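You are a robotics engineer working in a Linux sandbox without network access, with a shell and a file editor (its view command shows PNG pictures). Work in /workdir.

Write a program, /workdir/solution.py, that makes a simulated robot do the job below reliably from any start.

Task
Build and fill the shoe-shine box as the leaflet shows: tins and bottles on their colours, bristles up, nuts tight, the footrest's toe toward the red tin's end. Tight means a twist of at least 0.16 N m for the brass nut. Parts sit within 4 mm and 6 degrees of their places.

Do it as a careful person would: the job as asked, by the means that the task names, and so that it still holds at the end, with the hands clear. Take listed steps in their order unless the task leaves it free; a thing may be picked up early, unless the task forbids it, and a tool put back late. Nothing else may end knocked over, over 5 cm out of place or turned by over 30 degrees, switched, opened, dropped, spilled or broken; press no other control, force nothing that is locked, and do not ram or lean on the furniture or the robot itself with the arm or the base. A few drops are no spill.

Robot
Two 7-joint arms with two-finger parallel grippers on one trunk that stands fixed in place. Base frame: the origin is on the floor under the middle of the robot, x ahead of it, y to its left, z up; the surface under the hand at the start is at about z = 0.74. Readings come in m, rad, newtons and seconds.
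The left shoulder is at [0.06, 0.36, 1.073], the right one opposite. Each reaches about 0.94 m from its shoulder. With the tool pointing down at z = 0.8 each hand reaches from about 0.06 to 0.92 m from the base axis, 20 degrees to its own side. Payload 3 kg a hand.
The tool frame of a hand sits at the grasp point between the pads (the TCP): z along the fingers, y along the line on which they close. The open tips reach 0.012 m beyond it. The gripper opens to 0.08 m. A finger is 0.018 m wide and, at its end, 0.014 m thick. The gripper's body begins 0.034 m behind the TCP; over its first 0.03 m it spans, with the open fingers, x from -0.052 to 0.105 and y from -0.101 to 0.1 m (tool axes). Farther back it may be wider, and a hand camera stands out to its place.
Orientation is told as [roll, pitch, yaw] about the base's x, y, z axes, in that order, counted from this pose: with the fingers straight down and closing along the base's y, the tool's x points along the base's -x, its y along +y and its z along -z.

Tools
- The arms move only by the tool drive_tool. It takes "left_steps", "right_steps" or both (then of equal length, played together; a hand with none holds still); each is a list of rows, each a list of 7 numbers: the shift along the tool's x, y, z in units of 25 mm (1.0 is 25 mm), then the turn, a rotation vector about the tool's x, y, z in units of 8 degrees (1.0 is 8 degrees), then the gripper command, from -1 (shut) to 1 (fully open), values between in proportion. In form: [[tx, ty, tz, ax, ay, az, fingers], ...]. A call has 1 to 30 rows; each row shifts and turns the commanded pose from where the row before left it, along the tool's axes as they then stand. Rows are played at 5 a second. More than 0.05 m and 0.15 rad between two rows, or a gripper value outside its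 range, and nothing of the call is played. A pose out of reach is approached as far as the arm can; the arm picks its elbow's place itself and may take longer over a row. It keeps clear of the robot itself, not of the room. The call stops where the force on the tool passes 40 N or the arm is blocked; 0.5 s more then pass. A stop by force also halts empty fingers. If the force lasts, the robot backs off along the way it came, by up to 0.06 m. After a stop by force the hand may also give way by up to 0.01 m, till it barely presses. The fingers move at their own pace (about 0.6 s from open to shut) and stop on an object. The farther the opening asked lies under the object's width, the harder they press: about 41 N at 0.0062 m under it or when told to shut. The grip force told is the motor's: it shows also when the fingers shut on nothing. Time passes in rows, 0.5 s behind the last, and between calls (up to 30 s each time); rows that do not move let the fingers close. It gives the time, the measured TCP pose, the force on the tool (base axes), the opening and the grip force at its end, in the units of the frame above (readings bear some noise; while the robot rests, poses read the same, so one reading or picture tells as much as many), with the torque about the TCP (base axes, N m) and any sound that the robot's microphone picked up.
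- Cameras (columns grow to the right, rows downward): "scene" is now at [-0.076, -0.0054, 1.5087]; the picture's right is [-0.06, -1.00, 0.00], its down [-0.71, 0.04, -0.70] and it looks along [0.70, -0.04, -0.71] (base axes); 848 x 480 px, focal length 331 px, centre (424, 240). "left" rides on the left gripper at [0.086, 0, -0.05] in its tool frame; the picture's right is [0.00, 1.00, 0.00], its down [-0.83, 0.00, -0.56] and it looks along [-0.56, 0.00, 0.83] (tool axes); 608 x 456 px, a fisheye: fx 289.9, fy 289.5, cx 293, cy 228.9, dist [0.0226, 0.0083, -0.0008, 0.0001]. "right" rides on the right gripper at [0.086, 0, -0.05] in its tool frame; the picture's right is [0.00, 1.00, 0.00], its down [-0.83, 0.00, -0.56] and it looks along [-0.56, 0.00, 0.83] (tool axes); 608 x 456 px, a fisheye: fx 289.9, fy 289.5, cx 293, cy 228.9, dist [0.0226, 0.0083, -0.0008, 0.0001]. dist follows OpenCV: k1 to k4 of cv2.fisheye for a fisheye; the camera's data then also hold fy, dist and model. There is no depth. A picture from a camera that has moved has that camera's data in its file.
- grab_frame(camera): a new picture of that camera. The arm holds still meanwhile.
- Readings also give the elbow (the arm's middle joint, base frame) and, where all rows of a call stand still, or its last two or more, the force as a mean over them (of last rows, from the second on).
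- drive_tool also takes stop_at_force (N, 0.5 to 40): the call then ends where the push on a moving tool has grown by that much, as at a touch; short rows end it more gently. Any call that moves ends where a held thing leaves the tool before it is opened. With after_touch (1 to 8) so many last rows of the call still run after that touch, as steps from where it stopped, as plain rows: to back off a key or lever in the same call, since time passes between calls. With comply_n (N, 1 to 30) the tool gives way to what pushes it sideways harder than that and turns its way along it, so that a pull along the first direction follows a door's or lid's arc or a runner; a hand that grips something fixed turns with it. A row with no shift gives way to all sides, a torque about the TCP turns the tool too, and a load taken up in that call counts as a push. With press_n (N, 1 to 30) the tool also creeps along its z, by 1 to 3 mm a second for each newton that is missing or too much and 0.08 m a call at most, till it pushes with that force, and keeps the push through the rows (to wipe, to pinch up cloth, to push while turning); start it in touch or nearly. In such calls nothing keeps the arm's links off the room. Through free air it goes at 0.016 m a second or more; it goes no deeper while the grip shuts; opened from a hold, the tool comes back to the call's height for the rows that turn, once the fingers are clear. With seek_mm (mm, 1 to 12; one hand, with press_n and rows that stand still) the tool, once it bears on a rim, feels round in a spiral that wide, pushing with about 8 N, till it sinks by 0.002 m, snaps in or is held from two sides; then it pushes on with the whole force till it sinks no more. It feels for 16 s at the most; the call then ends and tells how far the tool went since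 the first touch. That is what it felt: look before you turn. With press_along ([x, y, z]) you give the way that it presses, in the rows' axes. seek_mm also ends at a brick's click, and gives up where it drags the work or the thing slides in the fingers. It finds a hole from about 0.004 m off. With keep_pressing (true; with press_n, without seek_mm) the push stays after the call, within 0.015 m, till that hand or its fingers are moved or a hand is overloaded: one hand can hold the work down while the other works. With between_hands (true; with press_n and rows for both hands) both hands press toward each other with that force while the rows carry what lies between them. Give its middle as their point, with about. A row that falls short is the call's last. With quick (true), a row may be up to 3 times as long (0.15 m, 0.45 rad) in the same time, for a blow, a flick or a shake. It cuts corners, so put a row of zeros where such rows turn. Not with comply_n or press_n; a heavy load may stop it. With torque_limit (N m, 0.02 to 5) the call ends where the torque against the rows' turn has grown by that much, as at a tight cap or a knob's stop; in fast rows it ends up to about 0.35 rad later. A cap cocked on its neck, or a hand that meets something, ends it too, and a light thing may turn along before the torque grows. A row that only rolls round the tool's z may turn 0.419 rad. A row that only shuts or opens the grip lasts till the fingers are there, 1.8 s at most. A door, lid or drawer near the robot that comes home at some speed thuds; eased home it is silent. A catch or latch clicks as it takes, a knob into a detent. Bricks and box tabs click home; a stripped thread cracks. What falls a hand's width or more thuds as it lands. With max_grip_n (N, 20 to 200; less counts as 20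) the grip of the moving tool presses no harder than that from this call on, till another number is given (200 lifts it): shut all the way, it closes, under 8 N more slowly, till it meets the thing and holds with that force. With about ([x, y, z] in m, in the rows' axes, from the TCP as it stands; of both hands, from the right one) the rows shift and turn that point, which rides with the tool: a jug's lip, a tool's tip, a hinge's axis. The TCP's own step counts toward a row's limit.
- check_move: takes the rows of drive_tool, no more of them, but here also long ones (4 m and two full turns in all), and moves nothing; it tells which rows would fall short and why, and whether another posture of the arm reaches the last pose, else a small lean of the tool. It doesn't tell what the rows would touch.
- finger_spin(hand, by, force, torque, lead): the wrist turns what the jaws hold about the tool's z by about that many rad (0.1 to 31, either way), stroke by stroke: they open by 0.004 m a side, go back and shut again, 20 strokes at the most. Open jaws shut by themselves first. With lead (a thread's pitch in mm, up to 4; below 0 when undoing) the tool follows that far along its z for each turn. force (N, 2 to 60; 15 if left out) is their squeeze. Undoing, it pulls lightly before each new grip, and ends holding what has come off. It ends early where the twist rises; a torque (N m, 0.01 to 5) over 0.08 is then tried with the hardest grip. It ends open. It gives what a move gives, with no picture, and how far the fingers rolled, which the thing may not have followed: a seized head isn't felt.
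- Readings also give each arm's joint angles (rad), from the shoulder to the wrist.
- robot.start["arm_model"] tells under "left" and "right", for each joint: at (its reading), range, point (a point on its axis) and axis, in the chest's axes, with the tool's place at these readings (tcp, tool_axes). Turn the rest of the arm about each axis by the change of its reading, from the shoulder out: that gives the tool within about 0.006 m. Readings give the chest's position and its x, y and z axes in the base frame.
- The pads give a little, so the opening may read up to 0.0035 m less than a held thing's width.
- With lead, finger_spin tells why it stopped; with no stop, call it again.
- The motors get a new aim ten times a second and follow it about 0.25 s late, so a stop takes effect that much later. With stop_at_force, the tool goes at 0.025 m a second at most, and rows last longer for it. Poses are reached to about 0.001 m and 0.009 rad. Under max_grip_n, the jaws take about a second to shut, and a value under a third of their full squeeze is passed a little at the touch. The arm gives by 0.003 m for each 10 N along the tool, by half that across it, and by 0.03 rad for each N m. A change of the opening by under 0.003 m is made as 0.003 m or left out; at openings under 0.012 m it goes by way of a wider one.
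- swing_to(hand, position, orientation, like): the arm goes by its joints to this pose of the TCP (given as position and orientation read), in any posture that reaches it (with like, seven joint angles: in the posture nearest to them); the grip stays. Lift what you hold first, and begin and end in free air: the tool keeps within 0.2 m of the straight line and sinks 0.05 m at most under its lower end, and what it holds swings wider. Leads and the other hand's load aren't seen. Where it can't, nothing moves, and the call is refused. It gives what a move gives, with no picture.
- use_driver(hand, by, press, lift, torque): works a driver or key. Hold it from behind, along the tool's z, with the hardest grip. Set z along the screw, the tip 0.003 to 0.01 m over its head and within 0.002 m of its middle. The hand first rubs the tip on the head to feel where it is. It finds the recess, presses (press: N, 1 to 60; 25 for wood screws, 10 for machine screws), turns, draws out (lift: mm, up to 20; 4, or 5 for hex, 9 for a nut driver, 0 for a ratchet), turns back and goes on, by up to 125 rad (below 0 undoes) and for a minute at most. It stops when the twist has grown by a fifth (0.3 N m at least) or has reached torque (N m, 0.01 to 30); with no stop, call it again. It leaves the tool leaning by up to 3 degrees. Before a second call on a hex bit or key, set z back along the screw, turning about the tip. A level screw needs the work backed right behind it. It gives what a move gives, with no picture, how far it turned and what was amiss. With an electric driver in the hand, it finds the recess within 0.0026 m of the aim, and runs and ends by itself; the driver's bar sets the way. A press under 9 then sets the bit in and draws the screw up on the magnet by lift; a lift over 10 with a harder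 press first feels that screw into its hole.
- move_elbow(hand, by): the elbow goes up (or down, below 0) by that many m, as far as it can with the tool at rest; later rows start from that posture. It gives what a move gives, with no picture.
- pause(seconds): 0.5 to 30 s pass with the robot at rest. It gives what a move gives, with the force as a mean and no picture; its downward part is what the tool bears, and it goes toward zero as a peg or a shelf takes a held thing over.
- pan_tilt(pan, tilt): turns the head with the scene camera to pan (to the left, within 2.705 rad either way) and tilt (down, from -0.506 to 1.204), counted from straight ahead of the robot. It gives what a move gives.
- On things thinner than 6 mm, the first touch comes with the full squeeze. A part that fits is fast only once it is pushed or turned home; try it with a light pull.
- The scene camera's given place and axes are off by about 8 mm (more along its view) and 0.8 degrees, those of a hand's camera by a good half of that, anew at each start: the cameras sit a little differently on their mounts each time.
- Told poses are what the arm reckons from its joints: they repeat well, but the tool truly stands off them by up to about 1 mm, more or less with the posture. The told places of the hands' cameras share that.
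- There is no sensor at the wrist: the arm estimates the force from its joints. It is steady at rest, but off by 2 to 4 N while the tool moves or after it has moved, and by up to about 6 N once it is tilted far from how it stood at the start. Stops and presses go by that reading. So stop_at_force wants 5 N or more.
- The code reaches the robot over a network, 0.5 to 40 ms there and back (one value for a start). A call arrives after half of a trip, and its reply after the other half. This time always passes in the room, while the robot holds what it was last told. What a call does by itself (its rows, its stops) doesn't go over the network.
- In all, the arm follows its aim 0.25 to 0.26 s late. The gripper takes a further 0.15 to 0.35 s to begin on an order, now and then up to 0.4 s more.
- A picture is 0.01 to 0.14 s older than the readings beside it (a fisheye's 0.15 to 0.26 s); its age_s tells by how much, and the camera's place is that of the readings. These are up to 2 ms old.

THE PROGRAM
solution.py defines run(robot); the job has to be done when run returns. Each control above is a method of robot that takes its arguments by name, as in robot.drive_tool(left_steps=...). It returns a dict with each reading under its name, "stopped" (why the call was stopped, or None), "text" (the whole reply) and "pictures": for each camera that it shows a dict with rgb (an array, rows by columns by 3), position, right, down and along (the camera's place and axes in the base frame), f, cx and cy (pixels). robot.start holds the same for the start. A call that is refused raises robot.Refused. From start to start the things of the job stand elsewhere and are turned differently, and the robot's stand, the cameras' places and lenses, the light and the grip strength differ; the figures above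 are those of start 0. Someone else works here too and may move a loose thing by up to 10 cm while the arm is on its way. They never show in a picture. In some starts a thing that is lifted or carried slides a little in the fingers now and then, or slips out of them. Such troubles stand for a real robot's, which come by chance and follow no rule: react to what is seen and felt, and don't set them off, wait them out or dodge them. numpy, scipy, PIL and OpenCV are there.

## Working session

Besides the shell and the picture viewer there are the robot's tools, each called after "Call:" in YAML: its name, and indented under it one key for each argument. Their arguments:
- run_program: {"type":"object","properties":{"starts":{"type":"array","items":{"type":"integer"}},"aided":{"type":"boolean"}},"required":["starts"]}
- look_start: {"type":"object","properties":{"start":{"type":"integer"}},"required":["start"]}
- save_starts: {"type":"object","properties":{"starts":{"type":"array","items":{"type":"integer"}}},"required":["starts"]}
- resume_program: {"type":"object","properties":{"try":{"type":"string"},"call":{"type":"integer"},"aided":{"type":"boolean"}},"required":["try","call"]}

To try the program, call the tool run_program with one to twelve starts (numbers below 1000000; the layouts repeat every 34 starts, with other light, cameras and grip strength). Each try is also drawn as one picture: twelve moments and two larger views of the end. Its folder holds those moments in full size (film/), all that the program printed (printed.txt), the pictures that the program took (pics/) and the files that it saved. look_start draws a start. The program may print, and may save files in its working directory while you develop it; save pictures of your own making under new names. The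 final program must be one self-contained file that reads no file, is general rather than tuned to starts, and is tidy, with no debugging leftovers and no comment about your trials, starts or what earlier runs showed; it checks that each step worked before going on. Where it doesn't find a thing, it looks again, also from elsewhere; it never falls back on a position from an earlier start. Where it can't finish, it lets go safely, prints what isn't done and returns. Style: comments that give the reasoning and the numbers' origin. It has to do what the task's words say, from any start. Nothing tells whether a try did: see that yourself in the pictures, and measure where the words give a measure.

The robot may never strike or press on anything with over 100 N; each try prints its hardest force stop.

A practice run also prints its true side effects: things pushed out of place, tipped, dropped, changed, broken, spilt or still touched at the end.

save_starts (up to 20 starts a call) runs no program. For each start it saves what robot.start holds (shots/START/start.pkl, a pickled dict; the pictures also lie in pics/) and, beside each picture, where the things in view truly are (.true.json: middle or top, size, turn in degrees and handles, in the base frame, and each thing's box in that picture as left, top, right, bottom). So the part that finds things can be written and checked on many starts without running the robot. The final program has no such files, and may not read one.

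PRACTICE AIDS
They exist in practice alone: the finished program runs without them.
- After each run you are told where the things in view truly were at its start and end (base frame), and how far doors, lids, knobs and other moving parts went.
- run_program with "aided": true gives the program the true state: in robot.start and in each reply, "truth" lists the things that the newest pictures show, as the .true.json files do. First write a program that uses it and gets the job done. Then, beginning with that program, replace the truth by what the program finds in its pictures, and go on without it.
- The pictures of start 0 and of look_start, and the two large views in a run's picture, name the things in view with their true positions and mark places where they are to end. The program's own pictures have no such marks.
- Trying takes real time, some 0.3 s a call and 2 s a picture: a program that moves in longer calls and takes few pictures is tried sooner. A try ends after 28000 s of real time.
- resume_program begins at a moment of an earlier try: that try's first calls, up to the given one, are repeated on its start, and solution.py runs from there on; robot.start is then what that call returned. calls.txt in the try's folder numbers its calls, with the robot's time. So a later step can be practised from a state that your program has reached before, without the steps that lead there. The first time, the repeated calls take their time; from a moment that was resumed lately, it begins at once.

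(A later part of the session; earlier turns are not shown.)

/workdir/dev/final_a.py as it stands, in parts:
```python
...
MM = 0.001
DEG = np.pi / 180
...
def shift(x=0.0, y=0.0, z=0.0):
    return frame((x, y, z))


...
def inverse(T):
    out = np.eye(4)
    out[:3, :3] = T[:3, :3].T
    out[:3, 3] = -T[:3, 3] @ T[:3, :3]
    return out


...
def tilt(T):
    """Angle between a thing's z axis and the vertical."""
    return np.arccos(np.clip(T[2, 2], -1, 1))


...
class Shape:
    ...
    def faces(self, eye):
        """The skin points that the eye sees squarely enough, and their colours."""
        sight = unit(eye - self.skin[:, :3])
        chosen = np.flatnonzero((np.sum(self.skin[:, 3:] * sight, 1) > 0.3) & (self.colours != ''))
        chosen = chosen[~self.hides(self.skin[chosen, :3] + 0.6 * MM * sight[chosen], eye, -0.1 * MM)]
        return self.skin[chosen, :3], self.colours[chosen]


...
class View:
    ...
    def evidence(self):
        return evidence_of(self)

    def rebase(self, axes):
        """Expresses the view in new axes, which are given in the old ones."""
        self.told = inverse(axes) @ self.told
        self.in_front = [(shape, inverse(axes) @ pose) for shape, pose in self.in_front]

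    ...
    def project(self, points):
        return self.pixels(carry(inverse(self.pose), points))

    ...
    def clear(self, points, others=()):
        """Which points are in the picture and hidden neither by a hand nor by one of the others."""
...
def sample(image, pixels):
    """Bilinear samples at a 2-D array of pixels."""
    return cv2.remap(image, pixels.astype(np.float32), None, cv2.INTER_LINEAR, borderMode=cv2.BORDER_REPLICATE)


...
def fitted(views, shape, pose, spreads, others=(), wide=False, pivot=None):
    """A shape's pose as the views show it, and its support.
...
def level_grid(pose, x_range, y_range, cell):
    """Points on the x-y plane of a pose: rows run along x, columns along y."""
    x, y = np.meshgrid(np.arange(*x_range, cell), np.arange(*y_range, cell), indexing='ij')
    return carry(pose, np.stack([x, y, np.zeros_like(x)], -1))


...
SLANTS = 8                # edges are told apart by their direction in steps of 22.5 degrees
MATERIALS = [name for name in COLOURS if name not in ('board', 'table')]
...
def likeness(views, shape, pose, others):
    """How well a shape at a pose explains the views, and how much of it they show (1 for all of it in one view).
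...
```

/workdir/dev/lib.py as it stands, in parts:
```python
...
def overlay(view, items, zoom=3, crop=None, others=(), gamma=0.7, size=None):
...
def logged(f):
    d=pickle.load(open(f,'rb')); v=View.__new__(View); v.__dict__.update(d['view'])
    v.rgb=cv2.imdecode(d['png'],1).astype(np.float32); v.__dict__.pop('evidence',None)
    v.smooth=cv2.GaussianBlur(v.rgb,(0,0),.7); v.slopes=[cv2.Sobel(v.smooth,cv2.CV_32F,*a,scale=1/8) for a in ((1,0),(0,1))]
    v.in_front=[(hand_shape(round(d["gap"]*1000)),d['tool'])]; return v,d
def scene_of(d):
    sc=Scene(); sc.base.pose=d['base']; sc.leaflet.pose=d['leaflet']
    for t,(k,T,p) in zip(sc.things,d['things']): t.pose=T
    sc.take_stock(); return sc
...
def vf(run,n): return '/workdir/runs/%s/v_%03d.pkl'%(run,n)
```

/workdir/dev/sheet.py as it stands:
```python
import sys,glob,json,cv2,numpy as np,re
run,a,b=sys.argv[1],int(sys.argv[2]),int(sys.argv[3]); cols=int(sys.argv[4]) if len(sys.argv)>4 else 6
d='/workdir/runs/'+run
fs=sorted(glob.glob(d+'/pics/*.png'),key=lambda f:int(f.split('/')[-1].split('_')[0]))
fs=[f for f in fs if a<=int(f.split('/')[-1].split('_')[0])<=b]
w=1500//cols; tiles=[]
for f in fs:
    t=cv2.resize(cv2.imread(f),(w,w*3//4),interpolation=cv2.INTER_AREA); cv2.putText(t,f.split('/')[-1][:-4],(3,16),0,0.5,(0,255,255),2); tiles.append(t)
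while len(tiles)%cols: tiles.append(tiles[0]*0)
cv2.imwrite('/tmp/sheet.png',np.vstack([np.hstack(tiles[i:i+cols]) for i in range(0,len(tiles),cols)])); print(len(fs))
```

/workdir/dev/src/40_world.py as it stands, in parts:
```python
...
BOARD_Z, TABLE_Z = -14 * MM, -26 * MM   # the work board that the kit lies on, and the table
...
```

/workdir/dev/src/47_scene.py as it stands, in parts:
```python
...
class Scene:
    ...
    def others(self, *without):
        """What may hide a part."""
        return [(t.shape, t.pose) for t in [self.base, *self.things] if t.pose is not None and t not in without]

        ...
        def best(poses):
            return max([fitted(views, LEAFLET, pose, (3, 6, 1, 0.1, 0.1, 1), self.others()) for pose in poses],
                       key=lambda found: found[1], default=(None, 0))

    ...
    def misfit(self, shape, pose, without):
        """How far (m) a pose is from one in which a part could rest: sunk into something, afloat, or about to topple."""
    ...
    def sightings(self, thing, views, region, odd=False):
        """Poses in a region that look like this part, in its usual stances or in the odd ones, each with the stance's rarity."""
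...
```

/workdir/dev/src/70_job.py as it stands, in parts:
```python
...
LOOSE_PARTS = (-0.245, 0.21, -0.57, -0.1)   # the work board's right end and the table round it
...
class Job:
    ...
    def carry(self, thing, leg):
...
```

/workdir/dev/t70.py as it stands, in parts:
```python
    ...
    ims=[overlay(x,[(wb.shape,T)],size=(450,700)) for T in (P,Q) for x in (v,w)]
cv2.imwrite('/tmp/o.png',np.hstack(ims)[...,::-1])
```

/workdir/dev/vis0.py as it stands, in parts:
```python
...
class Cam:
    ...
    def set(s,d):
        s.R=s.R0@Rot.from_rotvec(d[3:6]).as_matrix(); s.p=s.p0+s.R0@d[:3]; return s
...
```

```bash
cd /workdir/dev; grep -n "dauber" ../runs/035_start161/log.txt | cut -c1-220 | head -70; cat lg.sh
```

```text
20:  41   75.7  found dauber -  
26:  41   75.7  hunt dauber 0.2700
35:  51  124.2    found dauber [ -55.  -588.2  -15.2] t83.4 y-95.5 0.33 
148: 198  413.5   refit dauber  0.23 d[-0.2 -4.9  0.2] a1.7 
149: 198  413.5   found dauber [ -74.2 -580.7  -14.2] t93.5 y-5.2 0.42 
151: 198  413.5  carry dauber right c4.9 g[-8.5  0.  50. ] l-45 place
153: 201  423.3   refit dauber  0.32 d[-1.  -0.9 -0. ] a1.2 
155: 203  426.8   TROUBLE carry the fingers met something on their way to the dauber
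157: 206  432.6  hunt dauber 0.2700
163: 217  455.9    found dauber [  56.  -597.8  -15.1] t89.0 y-91.3 0.46 
170: 227  480.0   refit dauber  0.45 d[-0.6  1.1  0.5] a1.7 
171: 227  480.0   found dauber [  56.4 -604.3  -14.7] t91.3 y-92.1 0.42 
173: 227  480.0  carry dauber right c1.8 g[ 8.5  0.  42. ] l100 via [-131.9 -265.    -2.1] t94.0 y180.0
175: 230  491.5   refit dauber  0.48 d[-2.2  4.9 -0.2] a2.5 
177: 232  495.6   TROUBLE carry the fingers met something on their way to the dauber
179: 235  501.4  hunt dauber 0.2700
186: 245  521.0    found dauber [  56.6 -599.6  -15.1] t88.3 y-89.8 0.45 
193: 255  544.9   refit dauber  0.45 d[-1.2  3.3  2.2] a4.7 
194: 255  544.9   found dauber [  57.6 -669.7  -10. ] t98.4 y-91.6 0.38 
201: 265  571.2   refit dauber  0.39 d[-1.  -0.5 -0.3] a2.1 
202: 265  571.2   found dauber [  42.3 -579.3  -12.6] t95.7 y1.7 0.34 
209: 275  595.1   refit dauber  0.33 d[-1.3  2.2 -0.2] a1.1 
210: 275  595.1   found dauber [  57.9 -676.1  -11.2] t97.1 y-90.0 0.40 
217: 285  623.1   refit dauber  0.39 d[-0.9 -1.8 -0.1] a1.7 
218: 285  623.1   found dauber [  55.4 -610.4  -15.2] t83.6 y-80.1 0.39 
225: 295  646.4   refit dauber  0.41 d[-0.8 -3.1  2.2] a6.7 
226: 295  646.4   found dauber [  57.  -602.7  -15. ] t89.8 y-90.9 0.37 
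228: 295  646.4  carry dauber right c3.1 g[7. 0. 7.] l95 via [-131.9 -265.    -2.1] t94.0 y180.0
230: 298  658.9   refit dauber  0.35 d[0.5 5.8 0.9] a1.0 
232: 298  658.9  carry dauber right c3.0 g[7. 0. 7.] l95 via [-131.9 -265.    -2.1] t94.0 y180.0
234: 301  666.0   refit dauber  0.32 d[-0.9  1.3  0.5] a4.1 
237: 305  673.0   TROUBLE carry the fingers met something on their way to the dauber
239: 308  678.8  hunt dauber 0.2700
246: 317  694.4    found dauber [  56.5 -600.5  -15.1] t87.0 y-94.0 0.48 
253: 327  719.1   refit dauber  0.44 d[-1.8  2.5  0.9] a4.8 
254: 327  719.1   found dauber [  -8.4 -595.8  -15.1] t86.8 y90.0 0.39 
256: 327  719.1  carry dauber right c6.1 g[ 8.5  0.  50. ] l60 place
258: 331  734.8   refit dauber  0.39 d[ 1.1 -0.7 -0.1] a3.5 
261: 333  739.0   TROUBLE carry the fingers met something on their way to the dauber
263: 336  744.8  hunt dauber 0.2200
270: 346  766.7    found dauber [  55.6 -597.   -15.1] t87.2 y-91.2 0.44 
277: 356  791.9   refit dauber  0.45 d[-0.5 -0.1  2. ] a4.3 
278: 356  791.9   found dauber [  57.3 -666.9  -10.3] t98.0 y-92.4 0.38 
285: 366  818.2   refit dauber  0.39 d[-0.2 -1.9  0.5] a1.1 
286: 366  818.2   found dauber [  57.6 -724.8  -11.5] t96.7 y-95.0 0.37 
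288: 366  818.2  carry dauber right c1.7 g[ 8.5  0.  42. ] l100 via [ -86.9 -280.    -2.1] t94.0 y180.0
290: 369  831.4   refit dauber  0.38 d[-3.6 -2.6 -0.2] a0.4 
292: 372  837.8   TROUBLE carry the fingers met something on their way to the dauber
294: 375  844.4  hunt dauber 0.2200
300: 384  861.9    found dauber [  38.5 -700.7  -13.1] t90.6 y174.3 0.37 
307: 394  887.1   refit dauber  0.35 d[-2.1 -3.3  1.6] a2.2 
308: 394  887.1   found dauber [  57.9 -638.   -14.1] t94.0 y-89.9 0.40 
310: 394  887.1  carry dauber right c1.8 g[ 8.5  0.  34. ] l100 via [-131.9 -265.    -2.1] t94.0 y180.0
312: 397  902.4   refit dauber  0.37 d[-2.6  1.   0.1] a1.5 
314: 399  906.7   TROUBLE carry the fingers met something on their way to the dauber
316: 402  912.7  hunt dauber 0.2200
322: 412  930.6    found dauber [  57.8 -775.8  -11.4] t96.9 y-92.8 0.42 
329: 421  955.5   refit dauber  0.39 d[-0.4 -1.4 -0.4] a6.1 
330: 421  955.5   found dauber -  
332: 421  955.5  carry dauber right c10.5 g[-8.5  0.  42. ] l-45 place
334: 425  971.0   refit dauber  0.41 d[-1.   0.5 -0.1] a1.4 
336: 428  975.7   TROUBLE carry the fingers met something on their way to the dauber
338: 431  981.3  hunt dauber 0.2200
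344: 441 1005.6    found dauber [  38.9 -735.6  -13.6] t89.8 y174.5 0.36 
351: 450 1028.5   refit dauber  0.37 d[-1.4  1.1 -0. ] a1.7 
352: 450 1028.5   found dauber [  58.1 -686.4  -13.5] t94.7 y-91.0 0.45 
354: 450 1028.5  carry dauber right c1.8 g[ 8.5  0.  34. ] l100 via [-131.9 -265.    -2.1] t94.0 y180.0
356: 453 1042.4   refit dauber  0.37 d[-2.7 -1.7 -0.1] a0.7 
358: 455 1046.5   TROUBLE carry the fingers met something on their way to the dauber
360: 458 1052.3  hunt dauber 0.2200
#!/bin/bash
# lg.sh run from to
awk -v a=${2:-0} -v b=${3:-99999} '$2>=a && $2<=b' /workdir/runs/$1/log.txt | sed -e "s/(\(right\|left\) hand): the force on the tool changed.*got\"//; s/, \"\(left\|right\) joints allow[^]]*\]//; s/{'stop_at_force': \([0-9]*\)} {'stopped': \"stopped in/F\1/; s/{'hand.*'force': 20}//; s/{'press_n[^}]*}/SEEK/; s/the twist at the wrist rose to the torque asked for/TWIST/; s/; the commanded pose is now the measured one//g; s/, 'stopped in row[^}]*}/}/; s/  */ /g; s/\[ /[/g" | cut -c1-${W:-170}
```

```bash
cd /workdir/dev; W=200 ./lg.sh 035_start161 0 130; W=220 ./lg.sh 035_start161 400 460; ls ../runs/035_start161/pics | grep png | head -24 | tr '\n' ' '; python3 sheet.py 035_start161 24 66 4
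```

```text
 7 11.5 look 1 left gap 80.1 q7 2 model 0 bend 29 q56 [-3. 29.] elb [-107. 72. 63.] miss 1.3 0.2
 10 15.4 look 2 left gap 80.1 q7 67 model 68 bend 55 q56 [10. 56.] elb [-115. 61. 22.] miss 0.6 0.1
 13 19.2 look 3 left gap 80.1 q7 4 model 0 bend 83 q56 [-5. 83.] elb [-90. 75. -9.] miss 0.2 0.2
 16 23.1 look 4 left gap 80.1 q7 -61 model -67 bend 54 q56 [-20. 58.] elb [-90. 99. 20.] miss 1.0 0.2
 16 23.1 calibrated left [654.8 10.4 766.3] [1.4 -2.4 7.5] [104. 100.7 93. ]
 20 34.3 look 5 right gap 80.1 q7 2 model 0 bend 29 q56 [-3. 29.] elb [-106. -72. 61.] miss 0.7 0.2
 23 38.1 look 6 right gap 80.1 q7 -63 model -68 bend 55 q56 [-16. 58.] elb [-95. -90. 17.] miss 0.4 0.2
 26 42.1 look 7 right gap 80.1 q7 1 model -0 bend 83 q56 [-2. 83.] elb [-94. -65. -13.] miss 0.4 0.3
 29 46.0 look 8 right gap 80.1 q7 65 model 68 bend 55 q56 [13. 57.] elb [-119. -53. 18.] miss 0.2 0.3
 29 46.0 calibrated right [655.1 8.9 768.2] [2.1 -1.2 3.2] [95.9 95.5 92.4]
 32 63.5 look 9 right gap 80.1 q7 11 model 12 bend 63 q56 [4. 64.] elb [-159. -34. 61.] miss 1.2 0.3
 35 67.8 look 10 right gap 80.1 q7 -4 model -4 bend 63 q56 [-1. 63.] elb [-167. 15. 65.] miss 1.6 0.3
 38 71.6 look 11 right gap 80.1 q7 -8 model -4 bend 51 q56 [6. 51.] elb [-138. 29. 32.] miss 1.6 0.3
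 41 75.7 look 12 right gap 80.1 q7 9 model 12 bend 52 q56 [4. 51.] elb [-137. -14. 27.] miss 0.6 0.3
 41 75.7 found black tin [-193.2 -263.7 -14. ] t0.1 y0.1 0.73 
 41 75.7 found brown tin [-97. -321.2 -14. ] t0.0 y0.0 0.56 
 41 75.7 found red tin [-83.9 -435. -14. ] t0.1 y0.0 0.52 
 41 75.7 found white bottle [82. -448. -11.5] t90.7 y0.1 0.69 
 41 75.7 found blue bottle [-77.8 -232.1 -14. ] t0.1 y0.7 0.62 
 41 75.7 found dauber - 
 41 75.7 found brush [87.9 -375.1 -14. ] t0.1 y-89.8 0.57 
 41 75.7 found nut [-162.7 -345.6 -13. ] t0.0 y0.0 0.67 
 41 75.7 found nut [87.2 -222.6 -13.6] t0.0 y0.2 0.64 
 41 75.7 found footrest [2.4 -339.2 -0.4] t0.2 y-89.5 0.78 
 41 75.7 search took 198 leaflet [181.7 41.1 -21.3] t0.2 y0.8
 41 75.7 hunt dauber 0.2700
 41 75.7 review [-130. -480. -14.] 0.1450 0.2700
 44 110.3 look 13 right gap 80.1 q7 -54 model -56 bend 49 q56 [-16. 52.] elb [-156. 8. 69.] miss 1.4 0.3
 47 115.8 look 14 right gap 80.1 q7 46 model 39 bend 28 q56 [-27. 32.] elb [-181. -9. 86.] miss 1.4 0.1
 51 124.2 look 15 right gap 80.1 q7 -116 model -117 bend 72 q56 [-13. 78.] elb [-111. 11. 27.] miss 1.2 0.0
 51 124.2 base [1.7 -0.2 0.1] [0.2 0.1 1.1]
 51 124.2 refit red tin 0.52 d[0.7 -0.6 0. ] a0.1 
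 51 124.2 refit nut 0.60 d[0.6 0.3 0.5] a0.0 
 51 124.2 refit footrest 0.79 d[0.3 -1. 0.9] a0.8 
 51 124.2 found dauber [-55. -588.2 -15.2] t83.4 y-95.5 0.33 
 51 124.2 search took 2 leaflet [181.7 41.1 -21.3] t0.2 y0.8
 51 124.2 carry red tin right c0.8 g[0. 0. 21.] l-0 place
 194 404.5 look 43 right gap 80.1 q7 -128 model -123 bend 63 q56 [-8. 69.] elb [-77. 58. 26.] miss 0.6 0.4
 198 413.5 look 44 right gap 80.1 q7 28 model 57 bend 30 q56 [23. 33.] elb [-63. 153. 38.] miss 0.8 0.6
 198 413.5 base [-0.4 0.3 0.1] [-0. -0. 0.1]
 198 413.5 refit dauber 0.23 d[-0.2 -4.9 0.2] a1.7 
 198 413.5 found dauber [-74.2 -580.7 -14.2] t93.5 y-5.2 0.42 
 198 413.5 search took 2 leaflet [181.7 41.1 -21.3] t0.2 y0.8
 198 413.5 carry dauber right c4.9 g[-8.5 0. 50. ] l-45 place
 201 423.3 look 45 right gap 24.9 q7 24 model 37 bend 51 q56 [59. 91.] elb [21. 97. 0.] miss 1.2 0.2
 201 423.3 refit dauber 0.32 d[-1. -0.9 -0. ] a1.2 
 203 426.8 * drive_tool F8 row 6 } [1.0, 1.9, 1.5] 0.0252
 203 426.8 TROUBLE carry the fingers met something on their way to the dauber
 203 426.8 free right
 206 432.6 hunt dauber 0.2700
 206 432.6 review [-77.7 -609.7 -0. ] 0.1450 0.2700
 210 441.2 look 46 right gap 79.8 q7 -51 model -43 bend 63 q56 [2. 64.] elb [-108. 90. 15.] miss 1.4 0.5
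 213 446.6 look 47 right gap 79.8 q7 -131 model -127 bend 70 q56 [-10. 82.] elb [-91. 53. -25.] miss 1.4 0.4
 217 455.9 look 48 right gap 79.8 q7 56 model 52 bend 29 q56 [-19. 31.] elb [-152. 42. 69.] miss 0.9 0.4
 217 455.9 base [1.8 0.4 0.1] [0.1 -0. 1.7]
 217 455.9 found dauber [56. -597.8 -15.1] t89.0 y-91.3 0.46 
 217 455.9 search took 4 leaflet [181.7 41.1 -21.3] t0.2 y0.8
 217 455.9 review [27.8 -597.1 -14.6] 0.0700 0.1900
000_left.png 000_right.png 000_scene.png 005_scene.png 009_left.png 012_left.png 016_left.png 019_left.png 025_right.png 028_right.png 032_right.png 035_right.png 039_right.png 043_right.png 046_right.png 050_right.png 054_right.png 058_right.png 063_right.png 067_right.png 070_right.png 074_right.png 079_right.png 083_right.png 11
```

View /tmp/sheet.png

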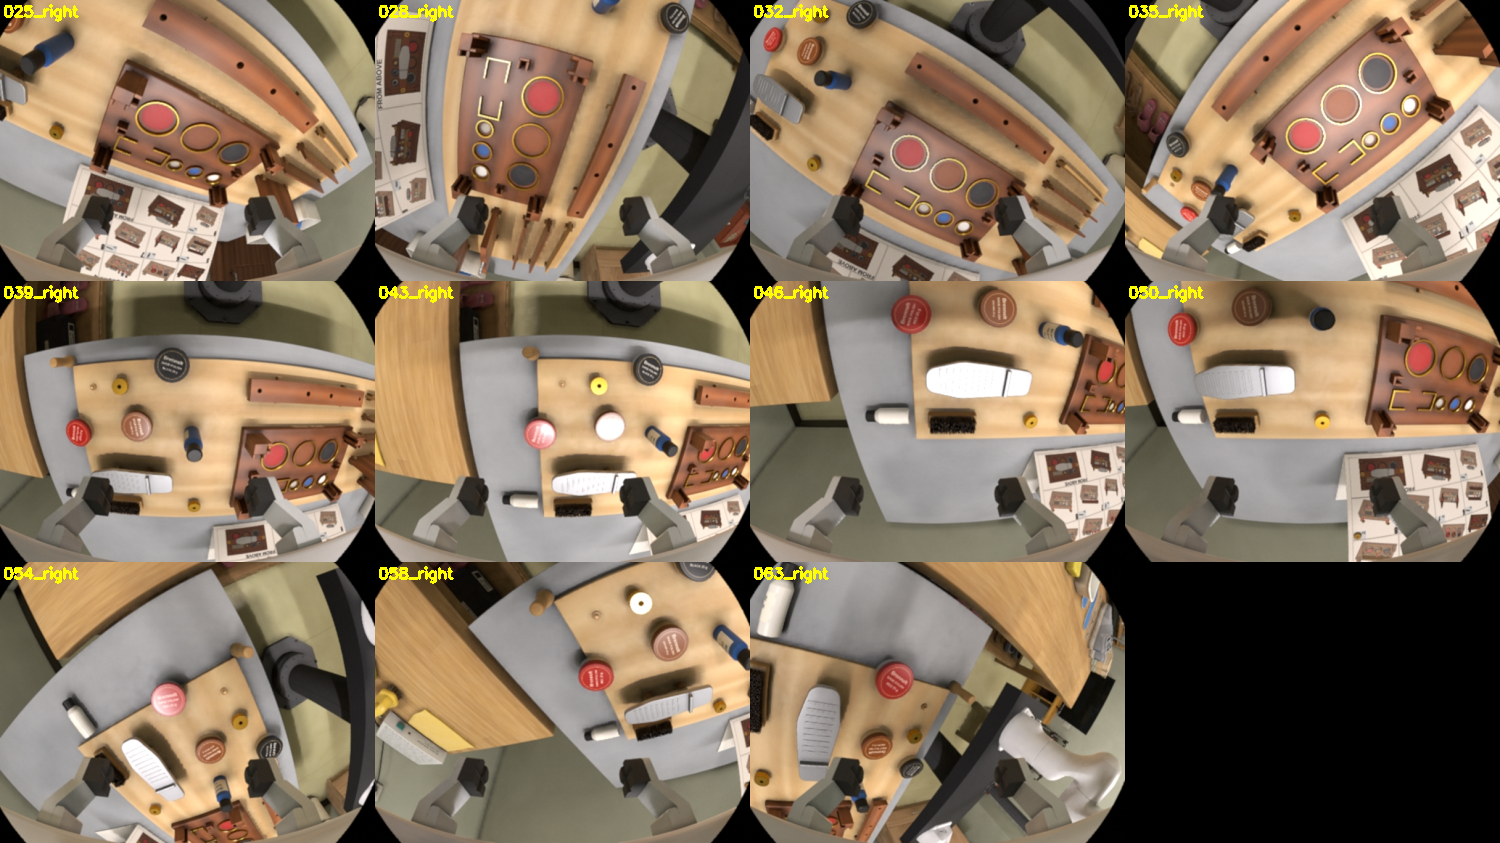

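```bash
cd /workdir/dev; export OMP_NUM_THREADS=1 OPENBLAS_NUM_THREADS=1
cat > t71.py <<'E'
from lib import *
run='035_start161'
for ns in ([9,10,11,12],[13,14,15]):
    V=[logged(vf(run,n)) for n in ns]; views=[v for v,d in V]; d=logged(vf(run,15))[1]
    sc=scene_of(d); th=[t for t in sc.things if t.kind=='dauber'][0]; th.pose=None
    P=shift(.441-.655,-.437-.01,TABLE_Z); others=sc.others(th)
    Q,s=fitted(views,th.shape,P,(3,3,1.2,.3,.3,4),others)
    print(Q[:3,3]*1000,s,likeness(views,th.shape,Q,others),sc.misfit(th.shape,Q,th)*1000,[np.round(likeness([v],th.shape,Q,others),2) for v in views])
    for pose,r in list(sc.sightings(th,views,LOOSE_PARTS))[:8]: print('  ',pose[:3,3]*1000//1,tilt(pose)//DEG,np.round(likeness(views,th.shape,pose,others),2),round(sc.misfit(th.shape,pose,th)*1000,1))
    ims=[overlay(v,[(th.shape,Q)],size=(400,400)) for v in views[:3]]
    cv2.imwrite('/tmp/o%d.png'%ns[0],np.hstack(ims)[...,::-1])
    for v in views[:3]:
        spots,cols=th.shape.faces(carry(inverse(Q),v.pose[:3,3])); px=sample(v.smooth*v.gain,v.project(carry(Q,spots))[None])[0]
        for c in set(cols): 
            u,w=np.round(v.project(carry(Q,spots[cols==c]))/2).astype(int).T
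            print(c,np.percentile(px[cols==c],[20,50,80],axis=0).round().tolist(),v.evidence[SLANTS+MATERIALS.index(c),w,u].mean().round(2))
cv2.imwrite('/tmp/o.png',np.vstack([cv2.imread('/tmp/o9.png'),cv2.imread('/tmp/o13.png')]))
E
python3 t71.py; grep -n "force stop\|40 N\|passed" ../runs/035_start161/log.txt | cut -c1-250 | head; W=200 ./lg.sh 035_start161 1040 1110 | tail -30
```

```text
[-211.744 -447.164  -26.465] 0.3460208862026697 (np.float64(0.579342317797695), np.float64(2.0)) 10.340374028599888 [array([0.54, 1.  ]), array([0.57, 1.  ]), array([0., 0.]), array([0., 0.])]
   [-212. -448.  -27.] 0.0 [0.59 2.  ] 10.3
   [  80. -405.  -26.] 0.0 [0.12 2.57] 12.8
   [-213. -439.  -15.] 0.0 [0.22 2.  ] 8.0
   [  80. -349.  -27.] 0.0 [0.11 3.34] 16.2
   [39. -4. -1.] 0.0 [0.12 3.39] 0.6
   [38. -7.  1.] 0.0 [0.1  3.36] 1.7
   [  -7. -585.  -22.] 35.0 [0.4  3.33] 4.2
   [ -92. -584.  -21.] 41.0 [0.36 3.53] 6.5
335: 428  975.7     * drive_tool {'stop_at_force': 8} {'stopped': 'stopped in row 5 (right hand): the force on the tool passed its limit at 40 N (the readings are from after the stop); the commanded pose is now the measured one', "right joints allow 
357: 455 1046.5     * drive_tool {'stop_at_force': 8} {'stopped': "stopped in row 8 (right hand): the force on the tool changed by as much as was asked; the commanded pose now lies on the row's line, as far along as the tool got", "right joints allow
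 453 1042.4 look 110 right gap 25.5 q7 -26 model -24 bend 52 q56 [2. 52.] elb [-58. 41. -20.] miss 1.1 0.2
 453 1042.4 refit dauber 0.37 d[-2.7 -1.7 -0.1] a0.7 
 455 1046.5 * drive_tool F8 row 8 } [0.7, 0.6, 2.5] 0.0255
 455 1046.5 TROUBLE carry the fingers met something on their way to the dauber
 455 1046.5 free right
 458 1052.3 hunt dauber 0.2200
 458 1052.3 review [27.3 -687.6 -0. ] 0.1450 0.2200
 461 1056.9 look 111 right gap 80.1 q7 -70 model -73 bend 56 q56 [-17. 60.] elb [-94. 25. -22.] miss 1.2 0.3
 464 1063.2 look 112 right gap 80.1 q7 41 model 48 bend 43 q56 [-4. 45.] elb [-81. 72. -1.] miss 0.9 0.3
 467 1070.8 look 113 right gap 80.1 q7 -122 model -126 bend 66 q56 [2. 69.] elb [-96. 25. -50.] miss 0.9 0.2
 467 1070.8 base [4.1 2.6 -0.2] [0.1 -0. 0.6]
 467 1070.8 found dauber [38.8 -692.2 -14.6] t91.5 y175.1 0.36 
 467 1070.8 search took 4 leaflet [181.7 41.1 -21.3] t0.2 y0.8
 467 1070.8 review [41.2 -664.1 -15.4] 0.0700 0.1900
 470 1079.1 look 114 right gap 80.1 q7 -67 model -69 bend 53 q56 [-18. 57.] elb [-82. 17. -22.] miss 1.0 0.3
 473 1085.3 look 115 right gap 80.1 q7 41 model 50 bend 41 q56 [0. 43.] elb [-65. 73. -9.] miss 0.6 0.3
 477 1094.4 look 116 right gap 80.1 q7 -143 model -150 bend 72 q56 [-8. 74.] elb [-93. 3. -65.] miss 0.6 0.0
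 477 1094.4 base [4. 2.5 -0.3] [-0.1 -0.1 0.5]
 477 1094.4 refit dauber 0.35 d[-1.1 2.5 2.1] a0.6 
 477 1094.4 found dauber [56.9 -596.3 -15. ] t89.5 y-93.3 0.38 
 477 1094.4 search took 4 leaflet [181.7 41.1 -21.3] t0.2 y0.8
 478 1103.0 END [('red tin', 3), ('dauber', 31)] ['dauber', 'blue bottle', 'white bottle', 'divider', 'side board', 'side board', 'end board', 'end board', 'bridge', 'nut', 'nut', 'footrest']Traceback (most recent call last):
  File "/workdir/dev/t71.py", line 11, in <module>
    cv2.imwrite('/tmp/o%d.png'%ns[0],np.hstack(ims)[...,::-1])
                                     ~~~~~~~~~^^^^^
    return _nx.concatenate(arrs, 1, dtype=dtype, casting=casting)
           ~~~~~~~~~~~~~~~^^^^^^^^^^^^^^^^^^^^^^^^^^^^^^^^^^^^^^^
ValueError: all the input array dimensions except for the concatenation axis must match exactly, but along dimension 0, the array at index 0 has size 400 and the array at index 2 has size 10
```

View /tmp/o.png

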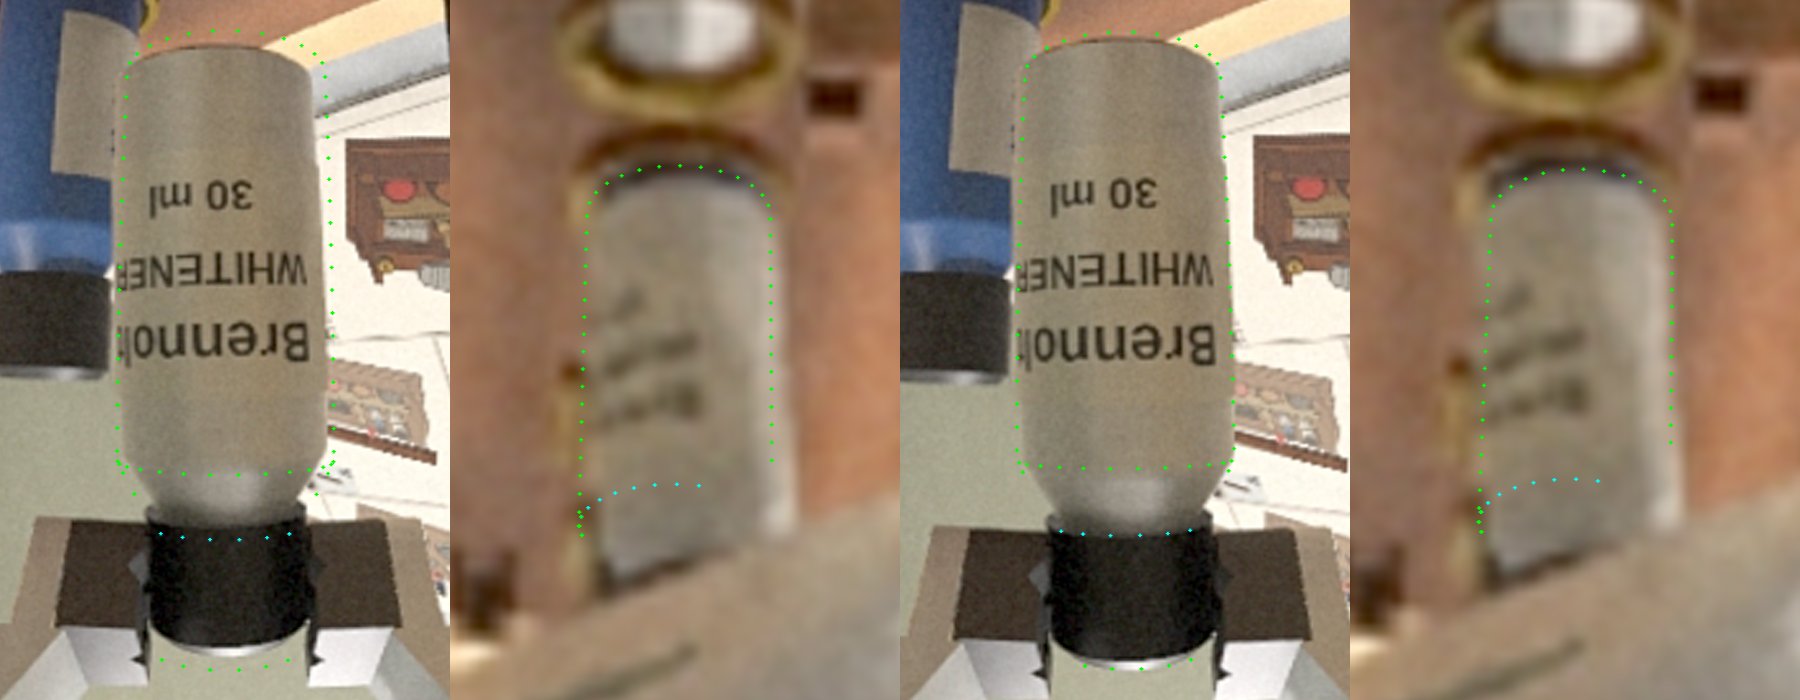

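```bash
cd /workdir/dev; export OMP_NUM_THREADS=1 OPENBLAS_NUM_THREADS=1
cat > t72.py <<'E'
from lib import *
ims=[]
for run in ('035_start161','035_start160','035_start162','035_start163','035_start166','031_start137'):
    g=level_grid(shift(z=TABLE_Z),(-.4,.5),(-.8,.8),2.5*MM); acc=np.zeros(g.shape); best=np.full(g.shape[:2],9.)
    for n in range(1,13):
        v,d=logged(vf(run,n))
        if n<9: v.rebase(inverse(d['box'])@logged(vf(run,9))[1]['box'])
        ok=v.clear(g.reshape(-1,3)).reshape(g.shape[:2]); dist=np.linalg.norm(g-v.pose[:3,3],axis=-1); ok&=dist<best
        acc[ok]=sample(v.smooth,v.project(g))[ok]; best[ok]=dist[ok]
    im=np.ascontiguousarray(acc[::-1,::-1].astype(np.uint8))
    px=lambda x,y:(int((.8-y)/.0025),int((.5-x)/.0025))
    cv2.rectangle(im,px(.3,.57),px(-.26,-.57),(0,255,0),1); cv2.putText(im,run+str(d['box'][:2,3].round(2)),(5,15),0,.5,(255,255,0),1); ims.append(im[:360,:640])
cv2.imwrite('/tmp/o.png',np.vstack([np.hstack(ims[i:i+2]) for i in (0,2,4)])[...,::-1])
E
python3 t72.py; grep -n "ground(\|rested(" src/*.py | cut -c1-190
```

```text
src/40_world.py:24:def ground(points):
src/40_world.py:32:def rested(shape, pose):
src/40_world.py:35:    return shift(z=max(0.0, (ground(corners) - corners[:, 2]).max())) @ pose
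src/40_world.py:69:        # The flat tops of base and board are left to ground(), which is exact and quicker.
src/40_world.py:70:        flat = (abs(points[:, 2] - ground(points)) < MM) & (abs(ground(points + 6 * MM) - ground(points - 6 * MM)) < MM)
src/40_world.py:78:        least = enough if standing else min(enough, (corners[..., 2] - ground(corners)).min())
src/45_find.py:40:    heights = ground(eye + rays * (BOARD_Z - eye[2]) / np.minimum(rays[..., 2:], -0.1))
src/47_scene.py:183:            thing.pose = rested(thing.shape, pose)
src/47_scene.py:195:        touch = ground(points) - points[:, 2]
src/47_scene.py:224:            heights = np.unique(ground(points))
src/47_scene.py:261:                thing.pose, thing.clear = rested(thing.shape, pose), score > CLEAR
src/60_plan.py:291:    cells = cells[ground(cells) == BOARD_Z]
src/60_plan.py:394:            if room(goal) < min(room(pose) - MM, -2 * MM) or ground(thing.centre + move) < ground(thing.centre):
src/65_places.py:77:    def to_open_ground(thing, *without, **options):
src/65_places.py:87:        if leg := to_open_ground(thing, suits=lambda pose: to_place(place, Thing(thing.kind, pose), thing)):
src/65_places.py:93:            if to_place(place, thing, thing, *others) or to_open_ground(thing, *others):
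src/70_job.py:360:        thing.pose = rested(thing.shape, thing.pose)
```

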